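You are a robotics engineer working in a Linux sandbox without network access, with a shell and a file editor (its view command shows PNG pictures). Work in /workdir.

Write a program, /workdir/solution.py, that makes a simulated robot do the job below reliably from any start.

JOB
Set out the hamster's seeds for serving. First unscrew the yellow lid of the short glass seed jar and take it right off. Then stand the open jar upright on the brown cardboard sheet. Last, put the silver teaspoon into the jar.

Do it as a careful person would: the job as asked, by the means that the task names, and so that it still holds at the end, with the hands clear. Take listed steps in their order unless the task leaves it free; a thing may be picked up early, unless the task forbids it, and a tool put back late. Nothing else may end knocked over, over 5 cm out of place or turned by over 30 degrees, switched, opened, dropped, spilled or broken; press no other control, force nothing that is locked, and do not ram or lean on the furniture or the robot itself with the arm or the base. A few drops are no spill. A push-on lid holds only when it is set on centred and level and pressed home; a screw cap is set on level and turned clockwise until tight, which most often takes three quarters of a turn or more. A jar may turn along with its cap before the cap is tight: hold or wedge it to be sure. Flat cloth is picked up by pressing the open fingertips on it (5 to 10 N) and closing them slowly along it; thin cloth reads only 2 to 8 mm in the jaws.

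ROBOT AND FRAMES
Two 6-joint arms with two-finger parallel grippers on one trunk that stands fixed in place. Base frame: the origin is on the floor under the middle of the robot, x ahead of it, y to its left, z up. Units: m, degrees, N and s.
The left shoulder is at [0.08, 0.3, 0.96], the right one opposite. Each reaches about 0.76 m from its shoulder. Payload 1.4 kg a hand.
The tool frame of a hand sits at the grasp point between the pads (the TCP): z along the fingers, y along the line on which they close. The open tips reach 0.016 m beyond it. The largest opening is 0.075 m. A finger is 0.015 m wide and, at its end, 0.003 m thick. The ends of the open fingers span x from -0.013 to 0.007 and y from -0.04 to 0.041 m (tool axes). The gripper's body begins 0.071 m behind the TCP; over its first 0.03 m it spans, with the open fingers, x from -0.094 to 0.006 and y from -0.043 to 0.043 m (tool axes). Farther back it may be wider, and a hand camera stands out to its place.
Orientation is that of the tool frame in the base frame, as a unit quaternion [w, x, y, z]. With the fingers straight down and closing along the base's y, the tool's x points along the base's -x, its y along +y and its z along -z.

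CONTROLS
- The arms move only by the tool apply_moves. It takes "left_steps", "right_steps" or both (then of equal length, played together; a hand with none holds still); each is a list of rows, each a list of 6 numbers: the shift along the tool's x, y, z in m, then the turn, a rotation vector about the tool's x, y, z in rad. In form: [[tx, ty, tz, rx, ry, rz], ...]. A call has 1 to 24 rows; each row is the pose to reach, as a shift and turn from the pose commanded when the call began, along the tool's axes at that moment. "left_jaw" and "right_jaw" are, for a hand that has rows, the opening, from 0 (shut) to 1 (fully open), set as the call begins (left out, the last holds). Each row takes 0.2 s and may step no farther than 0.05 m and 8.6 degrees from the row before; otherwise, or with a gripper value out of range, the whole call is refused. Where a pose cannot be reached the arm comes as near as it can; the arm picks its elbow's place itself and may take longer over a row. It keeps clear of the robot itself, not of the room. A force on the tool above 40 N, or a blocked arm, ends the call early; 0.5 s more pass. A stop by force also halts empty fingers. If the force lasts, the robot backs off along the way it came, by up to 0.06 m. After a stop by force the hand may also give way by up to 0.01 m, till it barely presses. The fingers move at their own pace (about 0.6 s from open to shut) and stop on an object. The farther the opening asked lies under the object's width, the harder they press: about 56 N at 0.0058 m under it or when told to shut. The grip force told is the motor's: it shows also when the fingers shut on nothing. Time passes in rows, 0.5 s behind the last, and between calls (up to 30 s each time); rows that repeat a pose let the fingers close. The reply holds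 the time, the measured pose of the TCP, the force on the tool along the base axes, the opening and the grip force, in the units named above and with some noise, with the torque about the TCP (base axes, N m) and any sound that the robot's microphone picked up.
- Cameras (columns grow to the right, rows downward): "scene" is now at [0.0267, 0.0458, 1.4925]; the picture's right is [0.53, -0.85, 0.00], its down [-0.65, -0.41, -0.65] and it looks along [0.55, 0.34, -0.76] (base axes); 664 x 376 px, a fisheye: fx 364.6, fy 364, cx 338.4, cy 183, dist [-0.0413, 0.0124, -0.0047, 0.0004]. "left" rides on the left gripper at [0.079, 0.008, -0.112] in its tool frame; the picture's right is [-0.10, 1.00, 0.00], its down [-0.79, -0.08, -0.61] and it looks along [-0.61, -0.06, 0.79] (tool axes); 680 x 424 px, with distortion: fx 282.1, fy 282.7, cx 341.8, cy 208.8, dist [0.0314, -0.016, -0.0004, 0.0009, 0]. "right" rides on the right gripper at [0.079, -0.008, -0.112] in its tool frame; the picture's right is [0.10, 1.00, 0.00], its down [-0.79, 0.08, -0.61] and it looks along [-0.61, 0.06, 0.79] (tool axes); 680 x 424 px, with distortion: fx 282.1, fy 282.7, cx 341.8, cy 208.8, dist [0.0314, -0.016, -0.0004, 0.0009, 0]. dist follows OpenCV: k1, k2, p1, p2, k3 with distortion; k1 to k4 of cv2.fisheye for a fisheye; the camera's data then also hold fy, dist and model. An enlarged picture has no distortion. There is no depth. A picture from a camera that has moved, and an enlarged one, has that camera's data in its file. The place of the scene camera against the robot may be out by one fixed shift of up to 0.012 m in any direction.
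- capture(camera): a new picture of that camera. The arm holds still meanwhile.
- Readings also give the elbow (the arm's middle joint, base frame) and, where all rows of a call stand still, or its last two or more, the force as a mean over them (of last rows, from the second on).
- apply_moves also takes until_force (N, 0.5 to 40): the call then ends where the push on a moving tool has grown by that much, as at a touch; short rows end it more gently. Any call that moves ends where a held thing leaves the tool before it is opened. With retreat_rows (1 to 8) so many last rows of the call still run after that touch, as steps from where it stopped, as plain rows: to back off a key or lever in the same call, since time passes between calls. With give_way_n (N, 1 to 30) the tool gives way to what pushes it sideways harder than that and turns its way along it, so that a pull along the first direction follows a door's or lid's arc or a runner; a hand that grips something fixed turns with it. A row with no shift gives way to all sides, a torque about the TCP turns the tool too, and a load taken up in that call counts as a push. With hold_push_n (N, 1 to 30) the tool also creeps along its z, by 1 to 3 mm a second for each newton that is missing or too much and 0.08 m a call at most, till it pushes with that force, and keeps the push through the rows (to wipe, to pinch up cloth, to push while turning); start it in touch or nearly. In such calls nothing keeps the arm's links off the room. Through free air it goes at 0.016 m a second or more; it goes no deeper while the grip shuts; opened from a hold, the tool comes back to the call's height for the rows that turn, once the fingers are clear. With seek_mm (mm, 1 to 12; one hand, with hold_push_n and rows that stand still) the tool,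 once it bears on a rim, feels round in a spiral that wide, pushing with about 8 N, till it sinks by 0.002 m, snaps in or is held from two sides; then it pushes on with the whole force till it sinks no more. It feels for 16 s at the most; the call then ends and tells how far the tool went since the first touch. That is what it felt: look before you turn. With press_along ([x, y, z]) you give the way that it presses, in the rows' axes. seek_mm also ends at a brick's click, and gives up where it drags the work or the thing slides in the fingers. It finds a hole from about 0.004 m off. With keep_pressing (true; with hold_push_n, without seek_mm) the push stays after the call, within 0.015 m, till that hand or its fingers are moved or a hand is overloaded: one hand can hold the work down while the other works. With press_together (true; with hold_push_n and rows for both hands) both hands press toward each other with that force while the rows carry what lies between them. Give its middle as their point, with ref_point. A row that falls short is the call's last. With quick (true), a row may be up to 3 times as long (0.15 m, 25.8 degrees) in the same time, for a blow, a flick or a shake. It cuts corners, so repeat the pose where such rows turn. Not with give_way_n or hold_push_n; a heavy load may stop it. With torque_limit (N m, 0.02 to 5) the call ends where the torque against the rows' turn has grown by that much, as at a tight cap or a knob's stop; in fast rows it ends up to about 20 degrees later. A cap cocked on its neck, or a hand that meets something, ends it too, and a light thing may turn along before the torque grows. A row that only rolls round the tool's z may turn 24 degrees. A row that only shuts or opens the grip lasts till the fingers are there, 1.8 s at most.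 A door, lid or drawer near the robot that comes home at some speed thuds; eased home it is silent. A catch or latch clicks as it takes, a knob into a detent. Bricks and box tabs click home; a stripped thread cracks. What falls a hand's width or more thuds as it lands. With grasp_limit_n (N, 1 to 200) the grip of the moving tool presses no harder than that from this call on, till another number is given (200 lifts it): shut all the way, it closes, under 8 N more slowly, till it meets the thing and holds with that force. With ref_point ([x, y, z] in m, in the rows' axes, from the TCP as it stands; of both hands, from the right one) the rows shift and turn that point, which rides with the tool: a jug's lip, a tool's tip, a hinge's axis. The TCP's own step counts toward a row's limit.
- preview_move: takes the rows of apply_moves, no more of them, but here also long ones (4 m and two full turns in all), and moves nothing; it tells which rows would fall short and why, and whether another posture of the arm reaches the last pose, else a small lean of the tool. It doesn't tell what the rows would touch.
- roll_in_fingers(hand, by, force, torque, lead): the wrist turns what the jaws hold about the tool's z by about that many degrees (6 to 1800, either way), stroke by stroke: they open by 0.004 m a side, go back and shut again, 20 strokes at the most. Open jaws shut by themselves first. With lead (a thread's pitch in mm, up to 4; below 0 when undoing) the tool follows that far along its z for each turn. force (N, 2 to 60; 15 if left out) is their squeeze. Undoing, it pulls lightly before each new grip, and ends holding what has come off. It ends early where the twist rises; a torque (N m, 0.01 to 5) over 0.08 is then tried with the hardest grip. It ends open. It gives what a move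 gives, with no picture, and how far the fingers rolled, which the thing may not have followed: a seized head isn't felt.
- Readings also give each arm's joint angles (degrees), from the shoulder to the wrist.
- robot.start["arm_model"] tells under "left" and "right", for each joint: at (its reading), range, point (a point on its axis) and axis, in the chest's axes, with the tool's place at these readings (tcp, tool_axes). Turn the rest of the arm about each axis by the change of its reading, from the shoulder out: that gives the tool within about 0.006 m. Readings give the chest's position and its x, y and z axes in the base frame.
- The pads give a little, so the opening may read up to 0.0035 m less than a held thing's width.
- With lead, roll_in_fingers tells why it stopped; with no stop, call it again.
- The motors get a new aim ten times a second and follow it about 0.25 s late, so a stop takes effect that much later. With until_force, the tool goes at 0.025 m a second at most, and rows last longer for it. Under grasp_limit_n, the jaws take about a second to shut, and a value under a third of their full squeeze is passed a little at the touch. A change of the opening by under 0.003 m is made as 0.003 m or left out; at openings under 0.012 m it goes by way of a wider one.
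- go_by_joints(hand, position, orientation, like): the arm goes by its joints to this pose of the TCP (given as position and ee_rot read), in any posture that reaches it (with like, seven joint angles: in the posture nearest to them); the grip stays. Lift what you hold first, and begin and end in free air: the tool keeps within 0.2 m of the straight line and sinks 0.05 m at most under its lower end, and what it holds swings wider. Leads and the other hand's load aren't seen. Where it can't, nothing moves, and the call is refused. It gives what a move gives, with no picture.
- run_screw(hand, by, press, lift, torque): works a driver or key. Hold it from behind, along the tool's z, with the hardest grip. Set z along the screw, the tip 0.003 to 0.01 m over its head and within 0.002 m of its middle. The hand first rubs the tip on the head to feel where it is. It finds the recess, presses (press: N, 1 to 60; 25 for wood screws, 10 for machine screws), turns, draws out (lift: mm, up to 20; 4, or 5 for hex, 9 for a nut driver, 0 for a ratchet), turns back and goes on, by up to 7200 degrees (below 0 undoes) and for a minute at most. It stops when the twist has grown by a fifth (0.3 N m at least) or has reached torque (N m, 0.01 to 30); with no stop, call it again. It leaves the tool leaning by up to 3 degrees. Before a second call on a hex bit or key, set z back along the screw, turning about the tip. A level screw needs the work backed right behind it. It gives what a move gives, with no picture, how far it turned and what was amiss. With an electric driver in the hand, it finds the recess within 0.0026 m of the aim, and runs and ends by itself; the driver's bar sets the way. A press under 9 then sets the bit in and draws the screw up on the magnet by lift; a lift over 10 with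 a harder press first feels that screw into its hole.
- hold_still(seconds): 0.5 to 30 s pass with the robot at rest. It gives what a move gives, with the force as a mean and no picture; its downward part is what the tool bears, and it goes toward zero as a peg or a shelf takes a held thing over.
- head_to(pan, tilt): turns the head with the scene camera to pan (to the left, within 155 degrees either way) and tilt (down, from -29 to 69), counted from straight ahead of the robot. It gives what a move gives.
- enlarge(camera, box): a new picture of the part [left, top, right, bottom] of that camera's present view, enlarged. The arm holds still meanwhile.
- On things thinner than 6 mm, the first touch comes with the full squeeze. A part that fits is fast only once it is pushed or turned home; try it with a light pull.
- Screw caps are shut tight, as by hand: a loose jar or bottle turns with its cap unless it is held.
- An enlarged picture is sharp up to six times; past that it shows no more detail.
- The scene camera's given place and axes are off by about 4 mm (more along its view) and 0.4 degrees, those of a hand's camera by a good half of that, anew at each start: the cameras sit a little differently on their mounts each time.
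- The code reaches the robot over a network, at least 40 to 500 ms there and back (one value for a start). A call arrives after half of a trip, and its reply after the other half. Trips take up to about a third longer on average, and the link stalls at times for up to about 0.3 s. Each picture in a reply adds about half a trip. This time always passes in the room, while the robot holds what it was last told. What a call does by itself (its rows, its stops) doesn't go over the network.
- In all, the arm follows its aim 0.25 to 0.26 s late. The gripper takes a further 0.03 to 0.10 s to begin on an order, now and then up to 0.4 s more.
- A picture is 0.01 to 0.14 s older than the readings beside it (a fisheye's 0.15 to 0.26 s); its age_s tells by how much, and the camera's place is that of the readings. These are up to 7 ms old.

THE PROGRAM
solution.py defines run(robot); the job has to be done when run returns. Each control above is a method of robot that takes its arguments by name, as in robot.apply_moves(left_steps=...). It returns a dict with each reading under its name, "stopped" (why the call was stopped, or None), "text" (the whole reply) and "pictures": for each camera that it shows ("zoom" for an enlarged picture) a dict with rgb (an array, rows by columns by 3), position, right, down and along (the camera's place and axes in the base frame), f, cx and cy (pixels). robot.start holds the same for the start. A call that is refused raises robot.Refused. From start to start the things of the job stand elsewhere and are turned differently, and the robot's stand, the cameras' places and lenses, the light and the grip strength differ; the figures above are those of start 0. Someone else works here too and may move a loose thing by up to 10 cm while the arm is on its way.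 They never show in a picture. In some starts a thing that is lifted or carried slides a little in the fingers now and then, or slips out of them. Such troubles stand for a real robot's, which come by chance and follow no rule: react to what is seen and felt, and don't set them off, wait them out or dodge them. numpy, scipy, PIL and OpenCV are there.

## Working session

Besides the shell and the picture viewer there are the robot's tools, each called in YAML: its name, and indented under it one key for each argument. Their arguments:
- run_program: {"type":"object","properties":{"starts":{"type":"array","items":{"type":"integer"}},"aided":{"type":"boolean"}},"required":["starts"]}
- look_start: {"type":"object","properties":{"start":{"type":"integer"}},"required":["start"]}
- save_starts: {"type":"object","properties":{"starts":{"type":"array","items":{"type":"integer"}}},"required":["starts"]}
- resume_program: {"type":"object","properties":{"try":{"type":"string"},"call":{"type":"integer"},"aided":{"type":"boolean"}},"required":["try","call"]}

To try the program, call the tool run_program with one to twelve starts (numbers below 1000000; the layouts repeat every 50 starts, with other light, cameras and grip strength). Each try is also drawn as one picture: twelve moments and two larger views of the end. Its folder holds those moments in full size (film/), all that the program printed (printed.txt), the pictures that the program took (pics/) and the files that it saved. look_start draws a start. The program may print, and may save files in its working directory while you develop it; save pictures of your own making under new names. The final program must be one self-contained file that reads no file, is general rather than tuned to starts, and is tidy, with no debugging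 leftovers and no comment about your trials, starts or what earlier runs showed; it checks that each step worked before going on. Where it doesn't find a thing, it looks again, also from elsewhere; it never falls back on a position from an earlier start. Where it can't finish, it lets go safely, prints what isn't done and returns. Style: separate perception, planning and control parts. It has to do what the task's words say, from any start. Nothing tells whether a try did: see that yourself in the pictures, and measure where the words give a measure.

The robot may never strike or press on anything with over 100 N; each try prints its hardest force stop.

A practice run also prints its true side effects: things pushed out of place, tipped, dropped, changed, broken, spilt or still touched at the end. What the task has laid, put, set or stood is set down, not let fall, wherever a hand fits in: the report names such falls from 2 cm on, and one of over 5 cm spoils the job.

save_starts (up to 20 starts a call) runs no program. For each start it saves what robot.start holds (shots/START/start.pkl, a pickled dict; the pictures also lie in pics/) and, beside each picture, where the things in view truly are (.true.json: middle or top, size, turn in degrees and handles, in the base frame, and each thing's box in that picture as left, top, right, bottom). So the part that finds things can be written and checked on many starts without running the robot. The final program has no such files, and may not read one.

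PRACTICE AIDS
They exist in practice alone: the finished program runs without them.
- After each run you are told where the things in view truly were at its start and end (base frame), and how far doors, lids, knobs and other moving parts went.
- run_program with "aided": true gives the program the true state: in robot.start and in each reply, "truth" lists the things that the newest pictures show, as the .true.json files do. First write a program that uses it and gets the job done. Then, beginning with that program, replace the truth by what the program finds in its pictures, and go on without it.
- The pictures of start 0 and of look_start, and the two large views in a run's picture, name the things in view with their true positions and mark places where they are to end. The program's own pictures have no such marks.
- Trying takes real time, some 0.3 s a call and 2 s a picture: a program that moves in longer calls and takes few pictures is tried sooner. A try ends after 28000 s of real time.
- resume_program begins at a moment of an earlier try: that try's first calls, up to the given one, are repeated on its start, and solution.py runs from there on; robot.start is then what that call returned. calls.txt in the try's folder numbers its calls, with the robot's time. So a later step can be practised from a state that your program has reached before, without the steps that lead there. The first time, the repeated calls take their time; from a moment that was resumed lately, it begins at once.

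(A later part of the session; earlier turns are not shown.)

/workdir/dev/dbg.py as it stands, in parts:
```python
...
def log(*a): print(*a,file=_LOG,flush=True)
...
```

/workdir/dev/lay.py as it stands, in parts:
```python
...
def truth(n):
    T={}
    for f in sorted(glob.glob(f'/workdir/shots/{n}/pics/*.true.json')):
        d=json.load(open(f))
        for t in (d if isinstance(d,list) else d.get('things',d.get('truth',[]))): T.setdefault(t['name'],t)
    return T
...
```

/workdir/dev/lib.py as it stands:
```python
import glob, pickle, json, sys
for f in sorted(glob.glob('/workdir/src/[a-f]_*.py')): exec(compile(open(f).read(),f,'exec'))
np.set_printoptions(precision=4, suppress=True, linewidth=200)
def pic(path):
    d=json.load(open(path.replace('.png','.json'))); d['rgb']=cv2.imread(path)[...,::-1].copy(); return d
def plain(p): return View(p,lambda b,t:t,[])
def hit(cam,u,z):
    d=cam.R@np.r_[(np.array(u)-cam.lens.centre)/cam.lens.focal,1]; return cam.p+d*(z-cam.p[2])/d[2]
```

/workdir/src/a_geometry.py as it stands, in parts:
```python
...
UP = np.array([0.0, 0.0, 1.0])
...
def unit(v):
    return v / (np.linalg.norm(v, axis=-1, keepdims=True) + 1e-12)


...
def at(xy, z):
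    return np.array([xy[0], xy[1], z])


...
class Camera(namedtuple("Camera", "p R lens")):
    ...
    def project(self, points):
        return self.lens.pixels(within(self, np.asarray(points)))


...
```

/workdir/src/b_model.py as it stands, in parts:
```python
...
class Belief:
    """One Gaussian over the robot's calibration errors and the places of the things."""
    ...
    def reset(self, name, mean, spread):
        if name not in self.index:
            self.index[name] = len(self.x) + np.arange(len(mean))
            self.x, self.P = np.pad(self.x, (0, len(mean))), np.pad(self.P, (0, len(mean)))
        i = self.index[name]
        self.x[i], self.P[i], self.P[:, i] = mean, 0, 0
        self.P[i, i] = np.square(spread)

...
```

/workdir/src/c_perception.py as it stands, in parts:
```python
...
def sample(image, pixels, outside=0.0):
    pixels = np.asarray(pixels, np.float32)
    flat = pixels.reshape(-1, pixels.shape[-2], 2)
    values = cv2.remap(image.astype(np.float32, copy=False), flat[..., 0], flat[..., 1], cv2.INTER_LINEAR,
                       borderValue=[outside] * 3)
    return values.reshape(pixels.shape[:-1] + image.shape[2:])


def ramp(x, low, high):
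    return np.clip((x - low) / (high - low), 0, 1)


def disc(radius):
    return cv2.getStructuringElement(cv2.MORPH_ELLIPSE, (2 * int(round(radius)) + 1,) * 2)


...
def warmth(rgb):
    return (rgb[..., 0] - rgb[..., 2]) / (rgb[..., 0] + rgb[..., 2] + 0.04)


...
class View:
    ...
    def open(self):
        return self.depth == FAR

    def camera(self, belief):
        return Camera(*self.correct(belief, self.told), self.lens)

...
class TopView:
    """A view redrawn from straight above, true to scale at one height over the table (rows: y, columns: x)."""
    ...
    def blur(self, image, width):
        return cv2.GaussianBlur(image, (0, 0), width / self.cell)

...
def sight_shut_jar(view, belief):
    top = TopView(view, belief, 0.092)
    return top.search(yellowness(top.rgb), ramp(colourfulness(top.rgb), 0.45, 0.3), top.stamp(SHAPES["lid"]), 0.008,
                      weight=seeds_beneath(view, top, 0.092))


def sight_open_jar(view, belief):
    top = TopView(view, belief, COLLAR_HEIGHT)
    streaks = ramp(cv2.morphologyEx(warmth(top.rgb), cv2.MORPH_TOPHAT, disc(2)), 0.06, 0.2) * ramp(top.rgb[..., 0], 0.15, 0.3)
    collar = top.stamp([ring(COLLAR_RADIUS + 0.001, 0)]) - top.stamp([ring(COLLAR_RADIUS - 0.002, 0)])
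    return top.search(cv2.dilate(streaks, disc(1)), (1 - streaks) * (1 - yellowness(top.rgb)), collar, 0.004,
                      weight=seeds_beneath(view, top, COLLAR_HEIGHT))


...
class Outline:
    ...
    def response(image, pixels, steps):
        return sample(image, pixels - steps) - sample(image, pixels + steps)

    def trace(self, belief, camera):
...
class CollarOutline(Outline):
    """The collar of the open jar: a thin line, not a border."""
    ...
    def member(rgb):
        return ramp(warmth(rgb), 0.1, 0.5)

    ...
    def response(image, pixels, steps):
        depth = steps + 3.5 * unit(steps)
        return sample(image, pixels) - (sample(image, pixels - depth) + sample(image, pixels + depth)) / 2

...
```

View /tmp/m.jpg

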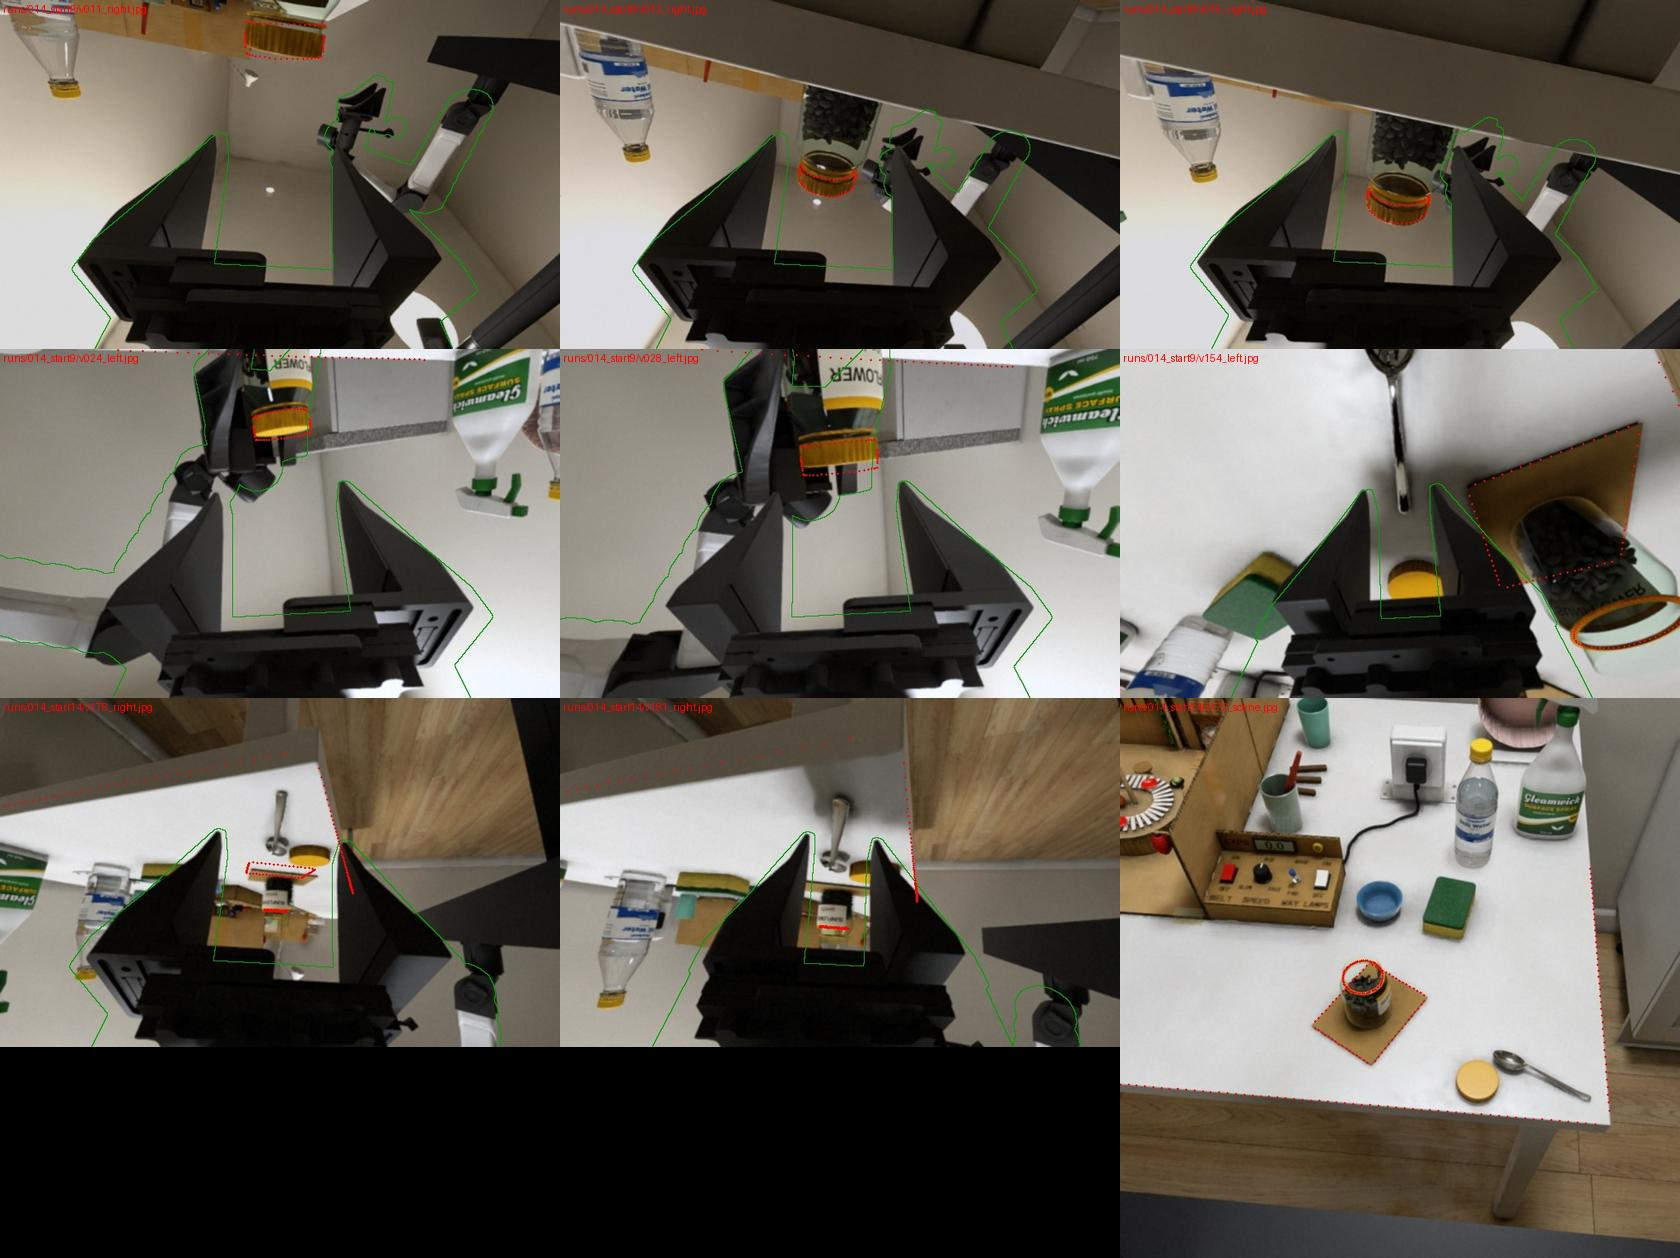

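```bash
cd /workdir && cat dev/dbg.py; cat /tmp/s3.py; ls runs/014_start8/pics | head -8; sed -n 1,60p src/a_geometry.py
```

```text
# ---- development hooks
import time as _time, traceback as _tb
np.set_printoptions(precision=4, suppress=True, linewidth=200)
_LOG=open('log.txt','w'); _N=[0]; _T={}; _J=[None]
_KEY={'jar':'seed jar','lid':'seed jar lid','sheet':'cardboard offcut','spoon':'teaspoon'}
_WATCH=['jar','lid']
def log(*a): print(*a,file=_LOG,flush=True)
def mm(v): return '['+' '.join(f'{x*1000:.0f}' for x in v)+']'
def draw(view,b,outs,tag=''):
    im=np.clip(view.rgb*220,0,255).astype(np.uint8); cam=view.camera(b)
    e=cv2.morphologyEx((view.open<.5).astype(np.uint8),cv2.MORPH_GRADIENT,np.ones((2,2),np.uint8))>0; im[e]=(0,160,0)
    for o in outs:
        for u in o.trace(b,cam)[1]: cv2.circle(im,tuple(int(round(v)) for v in np.clip(u,-9,2000)),1,(255,0,0),-1)
    cv2.imwrite(f'v{_N[0]:03d}_{tag}.jpg',im[...,::-1])
_call=Rig.call
_STD=('time_s','left_','right_','chest','head pan')
def _logged(self,name,**k):
    _N[0]+=1
    r=_call(self,name,**k)
    for t in r.get('truth',[]): _T[t['name']]=t
    h='left' if ('left_steps' in k or k.get('hand')=='left') else 'right'
    o={a:(len(v) if a.endswith('steps') else v) for a,v in k.items()}
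    if 'left_position' in r:
        extra=[l[:150] for l in r['text'].split('\n') if not l.startswith(_STD) and 'joints allow' not in l]
        tr=' '.join(f"{n}{mm(t['centre'])}y{t['yaw']:.0f}t{t['tilt']}" for n in _WATCH for t in r.get('truth',[]) if t['name']==_KEY[n] and 'yaw' in t)
        o=' '.join(f"{a.replace('_steps','').replace('grasp_limit_n','gl').replace('left','L').replace('right','R')}={v if not isinstance(v,float) else round(v,2)}" for a,v in o.items())
        P=self.pose(h)
        log(f" #{_N[0]} {r['time_s']:.0f}s{name.replace('apply_moves','')} {o} p{mm(P.p)} d{mm(P.p-self.reading(h).p)} h{heading_of(np.cross(P.R[:,1],UP)):.0f} F{np.round(r[h+'_contact_force']).astype(int).tolist()} T{r[h+'_torque'][2]} w{r[h+'_grip_width']*1000:.1f}".replace(', ',' '),tr,r['stopped'] or '',extra or '')
    return r
Rig.call=_logged
def _err(b,name):
    t=_T.get(_KEY[name])
    return f"{name}{mm(b[name][:2])}"+(f" err{mm(b[name][:2]-t['centre'][:2])}" if t else '')
_look=Watch.look
def _look2(self,view):
    outs=[o for name,o in self.outlines.items() if name in self.room.things]+self.edges
    g,s,sh=fit_outlines(self.belief,view,outs)
    r=_look(self,view)
    draw(view,self.belief,outs,view.names[0].split()[0])
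    log(f"look#{_N[0]} {view.names[0].split()[0]} s{s:.1f}",' '.join(f'{o.name}{v:.2f}' for o,v in sh.items()),_err(self.belief,'jar') if 'jar' in self.belief else '','' if all(r.values()) else r)
    return r
Watch.look=_look2
_note=Watch.note
def _note2(self,name,s):
    t=_T.get(_KEY[name])
    log(f"note {name} {mm(s.xy)} y{s.yaw:.0f} score {s.score:.2f}",f"err{mm(s.xy-t['centre'][:2])} y{t['yaw']:.0f}" if t and 'yaw' in t else '')
    return _note(self,name,s)
Watch.note=_note2
def _trace(cls,name,watch=None,result=False):
    f=getattr(cls,name)
    def g(*a,**k):
        if watch: _WATCH[:]=watch
        if not result: log('==',name,*[tuple(np.round(x,3) if isinstance(x,float) else x for x in v) for v in a[1:] if isinstance(v,(Grip,Pinch))])
        try: r=f(*a,**k)
        except Trouble as e: log('!!',name,e); raise
        if result: log('->',name,r)
        return r
    setattr(cls,name,g)
for _n,_w in(('withdraw',None),('approach',None),('move_jar',['jar']),('open_jar',['jar','lid']),('unscrew',None),('lay_down',None),('take_spoon',['spoon']),('move_spoon',None),('serve_spoon',None),('aim_spoon',['jar','spoon']),('release',None)):
    _trace(Job,_n,_w)
_trace(Watch,'survey'); _trace(Watch,'glance',result=True); _trace(Rig,'lower',result=True)
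def _res(name):
    f=globals()[name]
    def g(*a,**k):
        r=f(*a,**k); log('->',name,r); return r
    globals()[name]=g
for _n in('sight_spoon_aloft','handle_over_jar'): _res(_n)
Job.ROUNDS=7
_run=run
def run(robot):
    for t in robot.start.get('truth',[]): _T[t['name']]=t
    try: _run(robot)
    except Exception: log(_tb.format_exc()); raise
exec(open('/tmp/s1.py').read().split("if __name__")[0])
sys.path.insert(0,'dev'); from lay import truth
def old(view, belief, near=None):
    if near is None:
        top, turns = TopView(view, belief, 0.007), range(0, 360, 5)
    else:
        top = TopView(view, belief, 0.007, near.p[:2] + [[-0.12], [0.12]], 0.001)
        turns = heading_of(near.R[:, 0]) + np.arange(-16, 17, 2)
    top.open &= top.inland > 0.004
    light = top.rgb.mean(-1)
    blur=lambda im,s: cv2.GaussianBlur(im,(0,0),s/top.cell)
    detail = blur(np.abs(light - blur(light, 0.002)) / (blur(light, 0.006) + 0.05), 0.001)
    steel = ramp(cv2.morphologyEx(detail, cv2.MORPH_CLOSE, disc(0.005/top.cell)), 0.02, 0.07) * ramp(colourfulness(top.rgb), 0.4, 0.25)
    return top.search(steel, (1 - steel) * ramp(light, *((0.3,0.5) if near is None else (0.1, 0.2))), top.stamp(SHAPES["spoon"]), 0.007, turns)
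seen=set()
for d,n,h,xy,yaw in cases('01[13]_*'):
    if (d,tuple(xy)) in seen: continue
    seen.add((d,tuple(xy)))
    v,b=view_of(n); near=Pose(at(xy,.75),about('z',yaw))
    s=sight_spoon(v,b,near); f=sight_spoon(v,b,Pose(near.p,about('z',yaw+70))); r=sight_spoon(v,b,Pose(near.p,about('z',yaw+180)))
    print(d[-10:],np.round((s.xy-xy)*1000),round(s.yaw-yaw),round(s.score,2),'false',round(f.score,2),round(r.score,2))
for d in sorted(glob.glob('runs/01[13]_*')):
    T=truth(int(d.split('start')[1])); z=sorted(glob.glob(d+'/pics/*zoom.png')); dd=np.array(T['water dish']['centre'][:2])
    b=Belief(); b.reset('table',[*(dd-.33),.75,0],np.zeros(4)); xy=np.array(T['teaspoon']['centre'][:2]); near=Pose(at(xy,.75),about('z',T['teaspoon']['yaw']))
    o,c=plain(pic(z[0])),plain(pic(z[2])); oh=o.behind(b,[placed(near,SHAPES['sheet'][0]*[1.3,.6,1])])
    print(d[-10:],*[f"{f(o,b).score:.2f}/{f(oh,b).score:.2f} close {f(c,b,near).score:.2f} |" for f in(sight_spoon,)])
000_left.json
000_left.png
000_right.json
000_right.png
000_scene.json
000_scene.png
005_scene.json
005_scene.png
"""Open the seed jar, stand it on the cardboard sheet and put the teaspoon into it."""
import copy
import functools
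import heapq
import itertools
from collections import namedtuple

import cv2
import numpy as np
from scipy import ndimage
from scipy.spatial.transform import Rotation, Slerp

# Sizes of the things of the job (m); heights count from the surface they stand on.
JAR_RADIUS, JAR_HEIGHT = 0.033, 0.098
LID_RADIUS, LID_BOTTOM, LID_TOP = 0.028, 0.086, 0.101
COLLAR_RADIUS, COLLAR_HEIGHT = 0.026, 0.0835  # the yellow ring that stays on the jar's neck
SHEET_SIZE, SHEET_THICKNESS = np.array([0.132, 0.106]), 0.004
SPOON_PROFILE = np.array([  # place along the spoon, half width, height
    (-0.069, 0.003, 0.003), (-0.05, 0.0045, 0.002), (-0.035, 0.004, 0.0045), (-0.02, 0.003, 0.0075),
    (0.0, 0.0022, 0.0115), (0.022, 0.002, 0.0125), (0.028, 0.008, 0.011), (0.036, 0.013, 0.01),
    (0.046, 0.0145, 0.0095), (0.058, 0.0118, 0.009), (0.069, 0.004, 0.0085)])
BOWL, SPOON_TIP = np.array([0.046, 0.0, 0.007]), np.array([0.069, 0.0, 0.0085])
USUAL_TABLE_HEIGHT = 0.75
JAW_SPAN = 0.075
HANDS = ("left", "right")
UP = np.array([0.0, 0.0, 1.0])


class Trouble(Exception):
    """A step could not be done."""


# ======================================================================= geometry

Pose = namedtuple("Pose", "p R")


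def turn(vector):
    return cv2.Rodrigues(np.asarray(vector, float))[0]


def turn_vector(matrix):
    return Rotation.from_matrix(matrix).as_rotvec()


def about(axis, degrees):
    return turn(np.eye(3)["xyz".index(axis)] * np.radians(degrees))


def unit(v):
    return v / (np.linalg.norm(v, axis=-1, keepdims=True) + 1e-12)


def level(heading):
    """Horizontal unit vector(s) for a heading in degrees."""
    a = np.radians(heading)
    return np.stack([np.cos(a), np.sin(a), 0 * a], -1)


def heading_of(v):
```

```bash
cd /workdir && cat /tmp/s1.py | head -40; sed -n 60,210p src/a_geometry.py | grep -n "^def \|^class \|    def " ; grep -h -A4 "== survey" runs/01[134]*/log.txt | grep "note jar" | awk '{print $7}' | sort -n | tr '\n' ' '
```

```text
exec(open('/workdir/dev/lib.py').read()); import re
def cases(pattern):
  for d in sorted(glob.glob(f'/workdir/runs/{pattern}')):
    L=open(d+'/log.txt').read().split('\n')
    for i,l in enumerate(L):
        if l.startswith('== take_spoon'):
            for k in range(i,i+8):
                m=re.match(r'look#(\d+) (left|right)',L[k])
                if m:
                    t=re.search(r'spoon\[(-?\d+) (-?\d+) \d+\]y(-?\d+)',L[k-1])
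                    yield d,sorted(f for f in glob.glob(d+'/pics/*.png') if re.search(r'(left|right)',f) and '/000_' not in f)[sum(bool(re.match(r'look#\d+ (left|right)',x)) for x in L[:k])],m[2],np.array([int(t[1]),int(t[2])])/1000,int(t[3]); break
def view_of(f):
    p=pic(f); v=plain(p); b=Belief(); b.reset('table',[.3,-.26,.75,0],np.zeros(4)); cam=v.camera(b)
    side=-1 if 'right' in f else 1
    Rc=np.array([[-.1*side,1,0],[-.79,-.08*side,-.61],[-.61,-.06*side,.79]]).T; Rc=Rotation.from_matrix(Rc).as_matrix()
    R=cam.R@Rc.T; tool=Pose(cam.p-R@[.079,.008*side,-.112],R)
    return v.behind(b,[placed(tool,x) for x in hand_parts(.075)]),b
if __name__=='__main__':
  seen=set(); ims=[]
  for d,n,h,xy,yaw in cases('01[13]_*'):
    if (d,tuple(xy)) in seen: continue
    seen.add((d,tuple(xy)))
    v,b=view_of(n); near=Pose(at(xy,.75),about('z',yaw))
    s=sight_spoon(v,b,near); f=sight_spoon(v,b,Pose(near.p,about('z',yaw+70)))
    print(d[-10:],n[-13:],np.round((s.xy-xy)*1000),round(s.yaw-yaw),round(s.score,2),'false',round(f.score,2))
1:def heading_of(v):
5:def at(xy, z):
9:def tool_axes(heading, pitch, roll=0.0):
14:def ring(radius, z, degrees=np.arange(0, 360, 20)):
18:def shifted(pose, shift):
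22:def backed(pose, distance):
26:def placed(pose, points):
31:def within(pose, points):
36:def chained(outer, inner):
40:def relative(outer, pose):
44:def nudged(pose, error):
48:def gap(a, b):
53:def straight(a, b, step=0.02, degrees=5.0):
62:class Lens:
65:    def __init__(self, picture):
71:    def pixels(self, local):
86:class Camera(namedtuple("Camera", "p R lens")):
89:    def project(self, points):
93:class Kinematics:
99:    def __init__(self, model, chest):
111:    def chain(self, q):
121:    def forward(self, q):
124:    def weight_torques(self, q):
132:    def inverse(self, pose):
0.76 0.76 0.77 0.78 0.78 0.78 0.79 0.79 0.80 0.80 0.80 0.81 0.81 0.81 0.82 0.82 0.82 0.82 0.82 0.82 0.82 0.83 0.83 0.83 0.83 0.83 0.83 0.83 0.83 0.83 0.84 0.84 0.84 0.84 0.84 0.84 0.84 0.85 0.85 0.85 0.85 0.85 0.86 0.86 0.86 0.86 0.87 0.87 0.88 0.88 0.88 0.88 0.89 0.89 0.89 0.89 0.89 0.89 0.89 0.89 0.89 0.89 0.90 0.90 0.90 0.90 0.90 0.90 0.90 0.91 0.91 0.91 0.91 0.91 0.91 0.92 0.92 0.92 0.92 0.92 0.93 0.93 0.93 0.94 0.94 0.95 0.95 0.95 0.97 
```

```bash
cd /workdir && cat dev/lib.py; cat > /tmp/j1.py <<'E'
exec(open('/workdir/dev/lib.py').read()); import re
sys.path.insert(0,'dev'); from lay import truth
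def jcases(pattern):
  for d in sorted(glob.glob(f'/workdir/runs/{pattern}')):
    L=open(d+'/log.txt').read().split('\n'); opened=False; seen=set()
    zs=sorted(glob.glob(d+'/pics/*zoom.png'))
    calls=[l for l in open(d+'/calls.txt')]
    zi=[int(l.split()[0].strip(':.')) for l in calls if 'enlarge' in l]
    for i,l in enumerate(L):
        if l.startswith('== lay_down'): opened=True
        if l.startswith('== survey') and opened:
            m=re.match(r'note jar \[(-?\d+) (-?\d+)\].*err\[(-?\d+) (-?\d+)\]',L[i+1]); n=[re.match(r'look#(\d+)',x) for x in L[i:i+6]]; n=[x for x in n if x]
            if not m or not n: continue
            xy=(np.array([int(m[1]),int(m[2])])-[int(m[3]),int(m[4])])/1000
            if tuple(np.round(xy,2)) in seen: continue
            seen.add(tuple(np.round(xy,2)))
            yield d,zs[zi.index(int(n[0][1]))],xy
def bel(d):
    T=truth(int(d.split('start')[1])%50); dd=np.array(T['water dish']['centre'][:2])
    b=Belief(); b.reset('table',[*(dd-.38),.75,0],np.zeros(4)); return b
if __name__=='__main__':
  ims=[]
  for d,f,xy in jcases('01[134]*'):
    v=plain(pic(f)); b=bel(d); s=sight_open_jar(v,b); s2=sight_shut_jar(v,b)
    print(d[-11:],f[-12:],np.round((s.xy-xy)*1000),round(s.score,2),round(s2.score,2))
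    u=v.camera(b).project(at(xy,.82)).astype(int); ims.append(cv2.resize(np.clip(v.rgb[u[1]-55:u[1]+55,u[0]-45:u[0]+45]*220,0,255).astype(np.uint8),None,fx=2,fy=2,interpolation=cv2.INTER_CUBIC))
  while len(ims)%9: ims.append(ims[0]*0)
  cv2.imwrite('/tmp/m.jpg',np.vstack([np.hstack(ims[i:i+9]) for i in range(0,len(ims),9)])[...,::-1])
E
head -12 runs/014_start8/calls.txt | cut -c1-100; python3 /tmp/j1.py
```

```text
import glob, pickle, json, sys
for f in sorted(glob.glob('/workdir/src/[a-f]_*.py')): exec(compile(open(f).read(),f,'exec'))
np.set_printoptions(precision=4, suppress=True, linewidth=200)
def pic(path):
    d=json.load(open(path.replace('.png','.json'))); d['rgb']=cv2.imread(path)[...,::-1].copy(); return d
def plain(p): return View(p,lambda b,t:t,[])
def hit(cam,u,z):
    d=cam.R@np.r_[(np.array(u)-cam.lens.centre)/cam.lens.focal,1]; return cam.p+d*(z-cam.p[2])/d[2]
1 2.5 s apply_moves
2 4.8 s apply_moves
3 6.0 s head_to
4 6.3 s capture
5 6.6 s capture
6 6.8 s enlarge
7 7.9 s enlarge
8 9.4 s enlarge
9 14.8 s apply_moves
10 15.0 s capture
11 16.9 s apply_moves
12 17.1 s capture
/011_start5 098_zoom.png [ 3. -3.] 0.84 0.64
/011_start5 136_zoom.png [ 7. -6.] 0.8 0.64
/013_start0 131_zoom.png [-7.  7.] 0.83 0.6
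/013_start0 167_zoom.png [-2.  8.] 0.85 0.63
/013_start1 091_zoom.png [4. 2.] 0.87 0.65
/013_start1 126_zoom.png [4. 0.] 0.81 0.64
/013_start2 143_zoom.png [ 1. -7.] 0.93 0.6
/013_start2 180_zoom.png [ 1. -9.] 0.89 0.6
/013_start3 134_zoom.png [-4. -4.] 0.81 0.67
/013_start3 168_zoom.png [ 0. -3.] 0.83 0.67
/013_start4 095_zoom.png [-7.  5.] 0.94 0.64
/013_start4 129_zoom.png [-3.  6.] 0.88 0.76
/013_start6 038_zoom.png [ 74. 111.] 0.19 0.92
/013_start6 075_zoom.png [209. 127.] 0.19 0.95
/013_start6 201_zoom.png [  8. -10.] 0.84 0.68
014_start10 140_zoom.png [-15.  14.] 0.84 0.62
014_start10 172_zoom.png [-15.   7.] 0.77 0.61
014_start11 124_zoom.png [-1. -9.] 0.9 0.64
014_start11 156_zoom.png [ 2. -7.] 0.88 0.64
014_start12 127_zoom.png [-13.  -8.] 0.91 0.65
014_start12 161_zoom.png [-12. -11.] 0.9 0.65
014_start13 133_zoom.png [-3. -6.] 0.88 0.67
014_start13 171_zoom.png [ 1. -6.] 0.86 0.67
014_start14 149_zoom.png [-2. 13.] 0.85 0.19
014_start14 182_zoom.png [ 1. 12.] 0.78 0.19
/014_start7 158_zoom.png [-8. -2.] 0.9 0.66
/014_start7 191_zoom.png [-5. -6.] 0.88 0.66
/014_start8 132_zoom.png [-14.   4.] 0.86 0.61
/014_start8 168_zoom.png [-10.   0.] 0.82 0.61
/014_start9 134_zoom.png [-1.  8.] 0.81 0.62
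/014_start9 170_zoom.png [3. 5.] 0.86 0.64
```

```bash
cd /workdir && grep -A4 "== survey" runs/014_start8/log.txt | tail -24 | cut -c1-150; cat >> /tmp/j1.py <<'E'
  for d,f,xy in list(jcases('01[134]*'))[::3]:
    v=plain(pic(f)); b=bel(d); s2=sight_shut_jar(v,b); T=truth(int(d.split('start')[1])%50)
    print(d[-11:],np.round(s2.xy*1000),round(s2.score,2),xy,[ (k,np.round(t['centre'],2)) for k,t in T.items() if 'bottle' in k][:1])
E
python3 /tmp/j1.py | tail -11
```

```text
--
== survey
note jar [556 92] y0 score 0.83 err[-8 -2] y-82
note sheet [549 87] y36 score 0.56 err[-11 -4] y-141
look#141 scene s1.5 sheet0.94 jar0.47 table1.00 table1.00 jar[537 90] err[-27 -4] 
look#142 scene s1.5 sheet0.95 jar0.30 table1.00 jar[537 89] err[-27 -5] {'jar': False, 'sheet': True, 'table': True}
--
== survey
note jar [560 88] y0 score 0.84 err[-4 -6] y-82
note sheet [552 84] y36 score 0.55 err[-8 -7] y-141
look#165 scene s1.5 sheet0.94 jar0.48 table1.00 table1.00 jar[541 87] err[-23 -7] 
look#166 scene s1.8 sheet0.94 jar0.35 table1.00 jar[540 87] err[-24 -7] 
--
== survey
note jar [562 86] y0 score 0.81 err[-2 -8] y-82
note sheet [555 84] y36 score 0.55 err[-5 -7] y-141
look#189 scene s1.5 sheet0.94 jar0.50 table1.00 table1.00 jar[543 86] err[-21 -8] 
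look#190 scene s1.9 sheet0.95 jar0.35 table1.00 jar[542 86] err[-22 -8] 
--
== survey
note jar [562 86] y0 score 0.80 err[-2 -8] y-82
note sheet [555 81] y36 score 0.55 err[-5 -10] y-141
look#214 scene s1.4 sheet0.94 jar0.52 table1.00 table1.00 jar[544 84] err[-20 -10] 
look#215 scene s2.6 sheet0.94 jar0.32 table1.00 jar[544 84] err[-20 -10] {'jar': False, 'sheet': True, 'table': True}
/011_start5 [534. -74.] 0.64 [ 0.469 -0.103] []
/013_start0 [536. -62.] 0.63 [0.55 0.23] []
/013_start2 [568. -68.] 0.6 [ 0.489 -0.147] []
/013_start3 [ 518. -112.] 0.67 [0.49  0.231] []
/013_start6 [ 626. -118.] 0.92 [ 0.62  -0.109] []
014_start10 [514. -56.] 0.62 [ 0.469 -0.134] []
014_start11 [492. -30.] 0.64 [0.434 0.249] []
014_start13 [ 496. -122.] 0.67 [ 0.429 -0.198] []
014_start14 [272. 532.] 0.19 [0.461 0.122] []
/014_start8 [542. -48.] 0.61 [ 0.486 -0.14 ] []
/014_start9 [538. 126.] 0.64 [0.469 0.169] []
```

View /tmp/m.jpg

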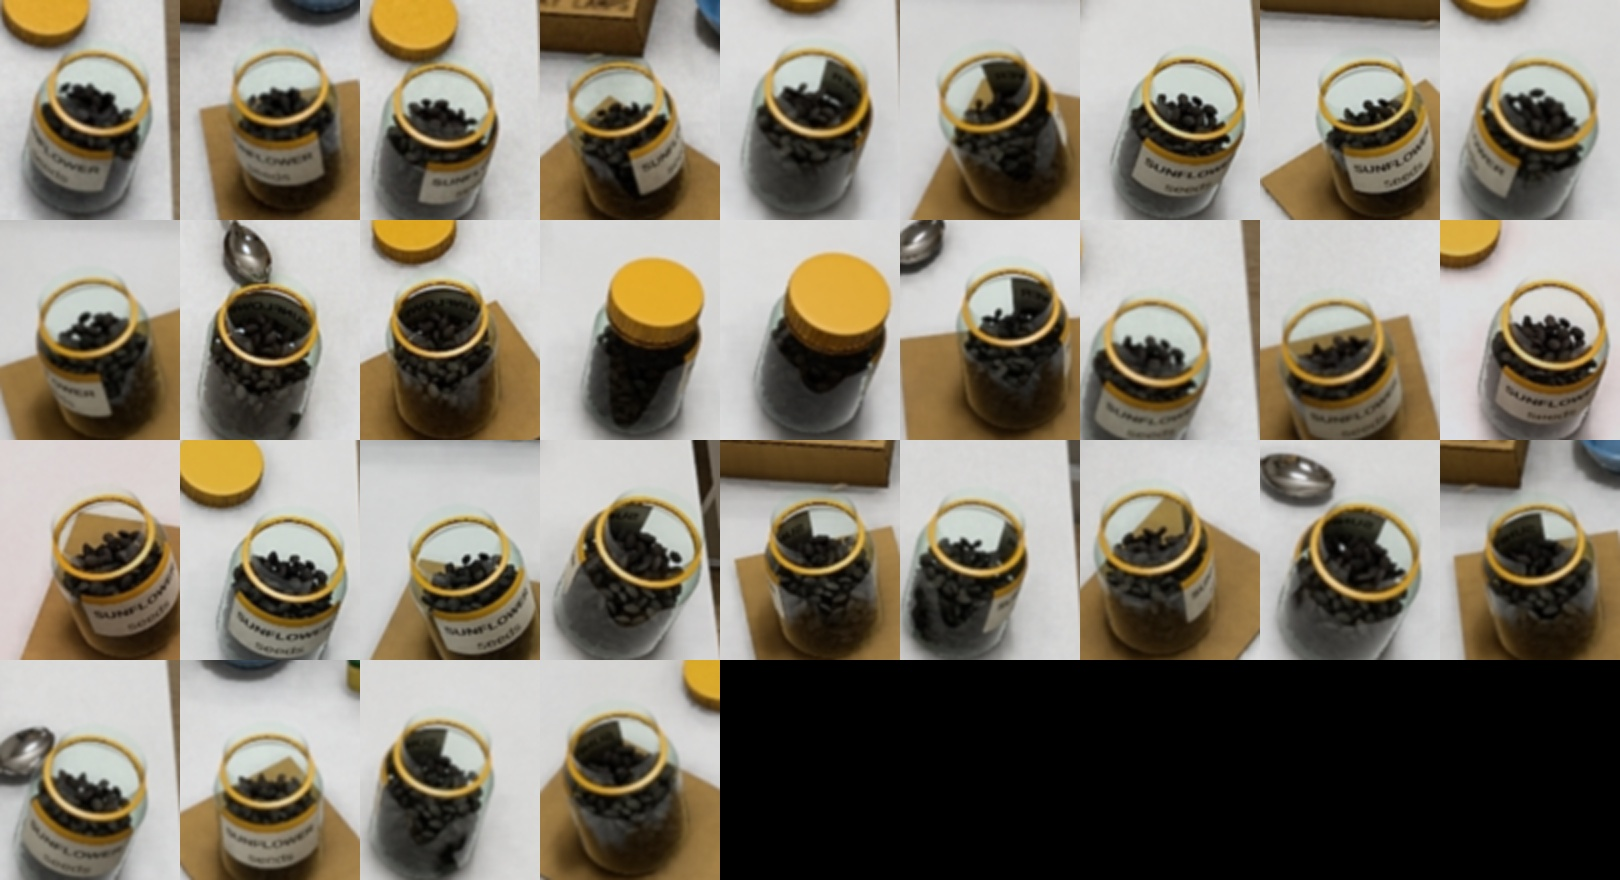

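```bash
cd /workdir && cat > /tmp/j2.py <<'E'
exec(open('/tmp/j1.py').read().split("if __name__")[0])
C=list(jcases('01[134]*'))
def bs(cap):
  def best_shift(view, outline, member, trace, reach):
    steps = np.arange(-reach, reach + 1, max(1.0, reach / 20))
    shifts = np.stack(np.meshgrid(steps, steps), -1).reshape(-1, 1, 2)
    score = (np.minimum(outline.response(member, trace.pixels + shifts, (2.5 + reach / 15) * trace.normals),cap)
             * (sample(view.depth, trace.pixels + shifts) > trace.ranges)).mean(1)
    far=np.linalg.norm(shifts[:,0],axis=1)
    return shifts[np.argmax(score - 0.02 * far / reach), 0], score[far<5].max(), score[far>8].max()
  return best_shift
for d,f,xy in C:
    v=plain(pic(f)); b=bel(d); s=sight_open_jar(v,b)
    if s.score<.5: continue
    b.reset('jar',[*s.xy,0,0],[.015,.015,0,0]); o=CollarOutline(); tr=o.trace(b,v.camera(b))
    streak=cv2.dilate(ramp(cv2.morphologyEx(warmth(v.rgb), cv2.MORPH_TOPHAT, disc(4)), 0.06, 0.2),disc(1))
    out=[]
    for cap,m,r in((9,o.member(v.rgb),50),(.3,o.member(v.rgb),50),(9,streak,50),(9,o.member(v.rgb),20),(9,streak,20)):
        sh,a,c=bs(cap)(v,o,m,tr,r); out.append(f'{a:.2f}/{c:.2f}')
    top=TopView(v,b,0.092); s2=sight_shut_jar(v,b); i=np.round((s2.xy-top.origin)/top.cell).astype(int)
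    sh = top.places + 0.028 * unit((top.camera.p - top.places) * [1, 1, 0]) + (0.072 - .092) * UP
    light = cv2.erode(cv2.blur(sample(v.rgb, top.camera.project(sh)).mean(-1), (3, 3)), disc(2))
    print(d[-11:],*out,'false light',light[i[1],i[0]].round(2))
E
python3 /tmp/j2.py; cat > /tmp/j3.py <<'E'
exec(open('/tmp/j1.py').read().split("if __name__")[0])
for d in sorted(glob.glob('runs/01[34]*')):
    v=plain(pic(sorted(glob.glob(d+'/pics/*zoom.png'))[0])); b=bel(d)
    top=TopView(v,b,0.092); s2=sight_shut_jar(v,b); i=np.round((s2.xy-top.origin)/top.cell).astype(int)
    sh = top.places + 0.028 * unit((top.camera.p - top.places) * [1, 1, 0]) + (0.072 - .092) * UP
    light = cv2.erode(cv2.blur(sample(v.rgb, top.camera.project(sh)).mean(-1), (3, 3)), disc(2))
    print(f'{s2.score:.2f}/{light[i[1],i[0]]:.2f}',end=' ')
E
python3 /tmp/j3.py
```

```text
/011_start5 0.38/0.25 0.24/0.07 0.84/0.24 0.51/0.26 0.84/0.28 false light 0.33
/011_start5 0.35/0.32 0.23/0.18 0.79/0.37 0.49/0.25 0.88/0.28 false light 0.3
/013_start0 0.43/0.20 0.24/0.09 0.78/0.20 0.52/0.24 0.83/0.27 false light 0.32
/013_start0 0.40/0.26 0.24/0.17 0.78/0.40 0.52/0.18 0.83/0.21 false light 0.29
/013_start1 0.61/0.17 0.29/0.08 0.84/0.22 0.60/0.11 0.83/0.21 false light 0.31
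/013_start1 0.53/0.27 0.28/0.16 0.76/0.37 0.56/0.10 0.80/0.11 false light 0.32
/013_start2 0.47/0.23 0.24/0.08 0.82/0.22 0.66/0.28 0.84/0.31 false light 0.31
/013_start2 0.51/0.40 0.28/0.20 0.82/0.43 0.66/0.29 0.92/0.31 false light 0.31
/013_start3 0.46/0.24 0.24/0.08 0.79/0.28 0.55/0.22 0.82/0.28 false light 0.35
/013_start3 0.49/0.31 0.30/0.19 0.83/0.31 0.54/0.12 0.89/0.16 false light 0.32
/013_start4 0.62/0.13 0.27/0.07 0.75/0.27 0.66/0.05 0.82/0.13 false light 0.34
/013_start4 0.49/0.25 0.28/0.16 0.70/0.40 0.54/0.13 0.72/0.20 false light 0.31
/013_start6 0.55/0.25 0.28/0.18 0.91/0.32 0.57/0.06 0.92/0.09 false light 0.34
014_start10 0.40/0.20 0.25/0.10 0.81/0.26 0.54/0.26 0.85/0.29 false light 0.29
014_start10 0.29/0.24 0.21/0.13 0.69/0.33 0.42/0.29 0.75/0.36 false light 0.31
014_start11 0.51/0.25 0.25/0.09 0.76/0.28 0.64/0.29 0.91/0.31 false light 0.3
014_start11 0.35/0.36 0.19/0.19 0.74/0.37 0.53/0.43 0.86/0.39 false light 0.3
014_start12 0.49/0.27 0.25/0.08 0.87/0.28 0.64/0.35 0.95/0.36 false light 0.35
014_start12 0.54/0.29 0.25/0.16 0.81/0.38 0.64/0.36 0.91/0.36 false light 0.35
014_start13 0.59/0.20 0.28/0.12 0.81/0.33 0.69/0.14 0.87/0.20 false light 0.35
014_start13 0.56/0.37 0.29/0.22 0.86/0.26 0.61/0.14 0.86/0.09 false light 0.35
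014_start14 0.55/0.17 0.28/0.11 0.91/0.21 0.59/0.13 0.91/0.14 false light 0.0
014_start14 0.42/0.24 0.23/0.16 0.81/0.39 0.50/0.16 0.82/0.17 false light 0.0
/014_start7 0.69/0.16 0.30/0.08 0.87/0.20 0.74/0.14 0.87/0.08 false light 0.34
/014_start7 0.52/0.29 0.29/0.20 0.82/0.18 0.56/0.12 0.84/0.15 false light 0.33
/014_start8 0.40/0.27 0.22/0.10 0.79/0.27 0.53/0.33 0.85/0.33 false light 0.31
/014_start8 0.23/0.31 0.15/0.16 0.68/0.32 0.39/0.37 0.85/0.36 false light 0.3
/014_start9 0.51/0.13 0.29/0.08 0.86/0.19 0.51/0.08 0.89/0.11 false light 0.36
/014_start9 0.48/0.31 0.28/0.19 0.84/0.29 0.52/0.09 0.85/0.13 false light 0.35
0.93/0.03 0.94/0.04 0.95/0.05 0.89/0.05 0.97/0.04 0.92/0.04 0.90/0.03 0.88/0.06 0.94/0.05 0.92/0.05 0.90/0.05 0.85/0.05 0.91/0.06 0.88/0.05 
```

```bash
cd /workdir && cat > /tmp/s5.py <<'E'
import glob,re,numpy as np
for d in sorted(glob.glob('runs/01[134]*')):
    L=open(d+'/log.txt').read().split('\n'); last=None; seen=set()
    for i,l in enumerate(L):
        m=re.match(r'note spoon \[(-?\d+) (-?\d+)\] y(-?\d+) score ([\d.]+) err\[(-?\d+) (-?\d+)\] y(-?\d+)',l)
        if l.startswith('== take_spoon'):
            print(); print(d[5:],l[14:].replace('np.float64',''),end=' '); base=last; on=True
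        if l.startswith('== survey'): on=False
        if m:
            e=np.array([int(m[5]),int(m[6])]); y=np.radians(int(m[7]))
            if not on: last=e
            else:
                v=e-base; print(f'| al{v@[np.cos(y),np.sin(y)]:.0f} lat{v@[-np.sin(y),np.cos(y)]:.0f} s{m[4]}',end=' ')
        if l.startswith('!! take') or l.startswith('!! aim'): print(l[-22:],end='')
E
python3 /tmp/s5.py; sed -n 186,203p runs/014_start12/log.txt | cut -c1-170;  sed -n 176,197p runs/014_start11/log.txt | cut -c1-170
```

```text
011_start5 ('left', (-0.045), 0, 70, False) | al2 lat-0 s0.63 
013_start0 ('left', (-0.045), 0, 80, True) | al8 lat-9 s0.48 on is not where it was
013_start0 ('left', (-0.045), 0, 80, True) | al8 lat-9 s0.48 on is not where it was
013_start0 ('left', (-0.045), 0, 80, True) | al6 lat-10 s0.48 on is not where it was
013_start0 ('left', (-0.045), 0, 80, True) | al8 lat-9 s0.49 on is not where it was
013_start1 ('right', (-0.02), 0, 70, True) | al1 lat-0 s0.90 | al-1 lat-0 s1.00 
013_start1 ('left', (-0.045), 0, 90, True) | al0 lat0 s0.38 on is not where it was
013_start1 ('left', (-0.045), 0, 90, True) | al0 lat0 s0.37 on is not where it was
013_start1 ('left', (-0.045), 0, 90, True) | al0 lat0 s0.38 on is not where it was
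013_start1 ('left', (-0.045), 0, 90, True) | al0 lat0 s0.38 on is not where it was
013_start2 ('right', (-0.045), 0, 90, True) | al3 lat-2 s0.69 
013_start3 ('left', (-0.045), 0, 90, True) | al-6 lat4 s0.79 
013_start4 ('right', (0.005), 0, 52, True) | al18 lat1 s0.87  hand missed the spoon
013_start4 ('right', (-0.045), 0, 60, True) | al11 lat1 s0.91 
013_start6 ('left', (-0.02), 0, 70, False) | al-2 lat3 s0.85 | al1 lat12 s1.00 
013_start6 ('left', (-0.045), 0, 70, False) | al1 lat3 s0.72 
014_start10 ('right', (-0.045), 0, 90, True) | al4 lat3 s0.90 | al-66 lat-54 s0.20 on is not where it was
014_start10 ('left', (-0.045), 0, 70, False) | al4 lat4 s0.86 | al5 lat3 s0.70 
014_start11 ('left', (-0.045), 0, 70, False) | al10 lat5 s0.84 | al1 lat6 s0.58 d out of the left hand
014_start11 ('left', (-0.045), 0, 70, False) | al1 lat-2 s0.93 | al4 lat-2 s0.80 
014_start12 ('left', (-0.045), 0, 80, True) | al-2 lat0 s0.88 | al-11 lat-1 s0.79  hand missed the spoon
014_start12 ('left', (-0.045), 0, 90, True) | al-2 lat1 s0.91 | al-7 lat-0 s0.78 
014_start13 ('left', (-0.045), 0, 60, False) | al1 lat2 s0.89 | al-1 lat4 s0.65 
014_start14 ('right', (-0.045), 0, 50, False) | al22 lat-21 s0.03 on is not where it was
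014_start14 ('right', (-0.045), 0, 50, False) | al8 lat4 s0.67 | al10 lat2 s0.52 on is not where it was
014_start14 ('right', (-0.045), 0, 50, False) | al7 lat4 s0.68 | al7 lat3 s0.50 on is not where it was
014_start14 ('right', (-0.045), 0, 50, False) | al7 lat4 s0.67 | al9 lat2 s0.44 on is not where it was
014_start7 ('left', (-0.045), 0, 60, False) | al2 lat2 s0.96 | al2 lat4 s0.73 
014_start8 ('left', (-0.045), 0, 50, False) | al-4 lat0 s0.82 | al-19 lat1 s0.62  hand missed the spoon
014_start8 ('left', (-0.045), 0, 50, False) | al-7 lat1 s0.82 | al-21 lat4 s0.64  hand missed the spoon
014_start8 ('left', (-0.045), 0, 50, False) | al-6 lat1 s0.81 | al-20 lat3 s0.60  hand missed the spoon
014_start8 ('left', (-0.045), 0, 50, False) | al-7 lat1 s0.83 | al-21 lat3 s0.61  hand missed the spoon
014_start9 ('left', (-0.045), 0, 90, True) | al3 lat2 s0.96 | al-5 lat2 s0.76  cannot reach its goal
014_start9 ('left', (-0.045), 0, 90, True) | al1 lat1 s0.95 | al-6 lat0 s0.75  cannot reach its goal| al-2 lat-2 s1.00 
014_start9 ('left', (-0.045), 0, 70, False)  way for the left hand
014_start9 ('left', (-0.045), 0, 70, False)  way for the left hand #141 224s L=2 L_jaw=0.53 gl=200.0 p[446 85 864] d[0 -1 -0] h12 F[-4 4 -1] T-0.01 w39.8 spoon[495 92 757]y-169t0  
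 #142 226s L=7 p[537 96 792] d[1 -1 -1] h10 F[-4 2 0] T0.04 w39.8 spoon[495 92 757]y-169t0  
 #143 227s L=2 p[532 99 782] d[1 -1 -1] h10 F[4 -3 0] T0.04 w39.8 spoon[495 92 757]y-169t0  
 #144 228s L=3 p[533 100 787] d[2 -1 -1] h10 F[4 -3 -2] T0.01 w39.8 spoon[495 92 757]y-169t0  
 #145 229s L=2 p[534 98 792] d[1 -1 -1] h10 F[5 -2 0] T-0.03 w39.8 spoon[495 92 757]y-169t0  
look#146 left s1.2 sheet0.82 table1.00 jar[494 265] err[2 -2] 
note spoon [503 94] y-166 score 0.79 err[8 2] y-169
 #147 231s L=2 L_jaw=0.53 gl=200.0 p[534 97 792] d[1 -2 -2] h10 F[5 -2 -1] T-0.03 w39.8 spoon[495 92 757]y-169t0  
 #148 232s L=2 p[543 105 798] d[1 -2 -2] h14 F[-7 3 1] T-0.05 w39.8 spoon[495 92 757]y-169t0  
 #149 233s L=2 p[542 102 790] d[1 -2 -2] h14 F[-9 4 1] T-0.03 w39.8 spoon[495 93 757]y-169t7  
 #150 234s L=5 p[543 105 779] d[1 -2 -2] h14 F[0 -1 1] T-0.01 w39.8 spoon[459 141 757]y-167t18  
 #151 236s L=4 p[542 104 765] d[1 -2 -2] h14 F[-4 1 2] T0.02 w39.8 spoon[459 141 757]y-167t18  
 #152 237s L=3 p[542 105 765] d[1 -2 -2] h14 F[5 -2 4] T0.02 w39.8 spoon[459 141 757]y-167t18  
 #153 238s L=3 p[542 104 764] d[1 -2 -2] h14 F[-4 1 4] T0.01 w39.5 spoon[459 141 757]y-167t18  
-> lower True
 #154 239s L=2 L_jaw=0.0 gl=200.0 p[544 104 765] d[1 -2 -2] h14 F[-6 2 5] T-0.04 w0.0 spoon[459 141 757]y-167t18  
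!! take_spoon the left hand missed the spoon
!! serve_spoon the left hand missed the spoon
 #132 242s L=2 L_jaw=1.0 gl=200.0 p[271 422 949] d[10 8 -1] h0 F[-2 -2 -1] T0.05 w74.6 spoon[476 56 757]y16t0  
 #133 247s L=22 p[423 40 850] d[9 -6 0] h15 F[1 0 1] T-0.04 w74.6 spoon[476 56 757]y16t0  
look#134 left s3.7 sheet0.00 jar0.38 table0.36 table1.00 jar[433 238] err[-1 -11] {'sheet': False, 'jar': True, 'table': True}
note spoon [495 63] y17 score 0.84 err[19 7] y16
 #135 250s L=2 L_jaw=0.53 gl=200.0 p[423 43 858] d[9 -4 9] h16 F[-1 0 1] T-0.03 w39.6 spoon[476 56 757]y16t0  
 #136 252s L=5 p[442 49 784] d[10 -5 8] h17 F[-3 0 1] T0.05 w39.6 spoon[476 56 757]y16t0  
 #137 253s L=2 p[446 49 786] d[10 -5 8] h17 F[-3 1 -1] T0.02 w39.6 spoon[476 56 757]y16t0  
look#138 left s1.1 sheet0.00 jar0.00 table0.53 table1.00 jar[433 238] err[-1 -11] {'sheet': False, 'jar': False, 'table': True}
note spoon [486 62] y19 score 0.58 err[10 6] y16
 #139 255s L=2 L_jaw=0.53 gl=200.0 p[445 49 785] d[9 -5 7] h17 F[-2 1 1] T0.04 w39.6 spoon[476 56 757]y16t0  
 #140 256s L=2 p[437 48 783] d[9 -5 7] h19 F[4 -1 -1] T-0.04 w39.6 spoon[476 56 757]y16t0  
 #141 257s L=2 p[436 44 788] d[9 -5 7] h19 F[4 -3 -1] T0.0 w39.6 spoon[476 56 757]y16t0  
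 #142 259s L=5 p[436 45 779] d[9 -5 7] h19 F[-2 1 1] T0.0 w39.6 spoon[476 56 757]y16t0  
 #143 261s L=5 p[438 45 771] d[9 -5 7] h19 F[-2 1 4] T0.04 w39.6 spoon[476 56 757]y16t0  
 #144 262s L=3 p[438 44 771] d[9 -5 6] h19 F[-5 4 4] T0.03 w39.6 spoon[476 56 757]y16t0  
 #145 264s L=3 p[438 45 770] d[9 -5 6] h19 F[0 1 7] T-0.01 w39.6 spoon[476 56 757]y16t0  
-> lower True
 #146 265s L=2 L_jaw=0.0 gl=200.0 p[438 47 770] d[9 -5 6] h19 F[-3 2 8] T0.02 w7.9 spoon[475 61 757]y17t0  
 #147 267s L=6 p[438 47 793] d[9 -5 6] h19 F[0 0 -3] T-0.02 w7.9 spoon[476 60 779]y17t0  
== aim_spoon
 #148 270s L=24 p[439 101 872] d[9 -1 2] h45 F[1 -1 -1] T0.0 w0.0 jar[434 249 803]y-45t0 spoon[443 81 757]y37t13 stopped in row 8 (left hand): the held thing left the too
!! aim_spoon the spoon slipped out of the left hand
```

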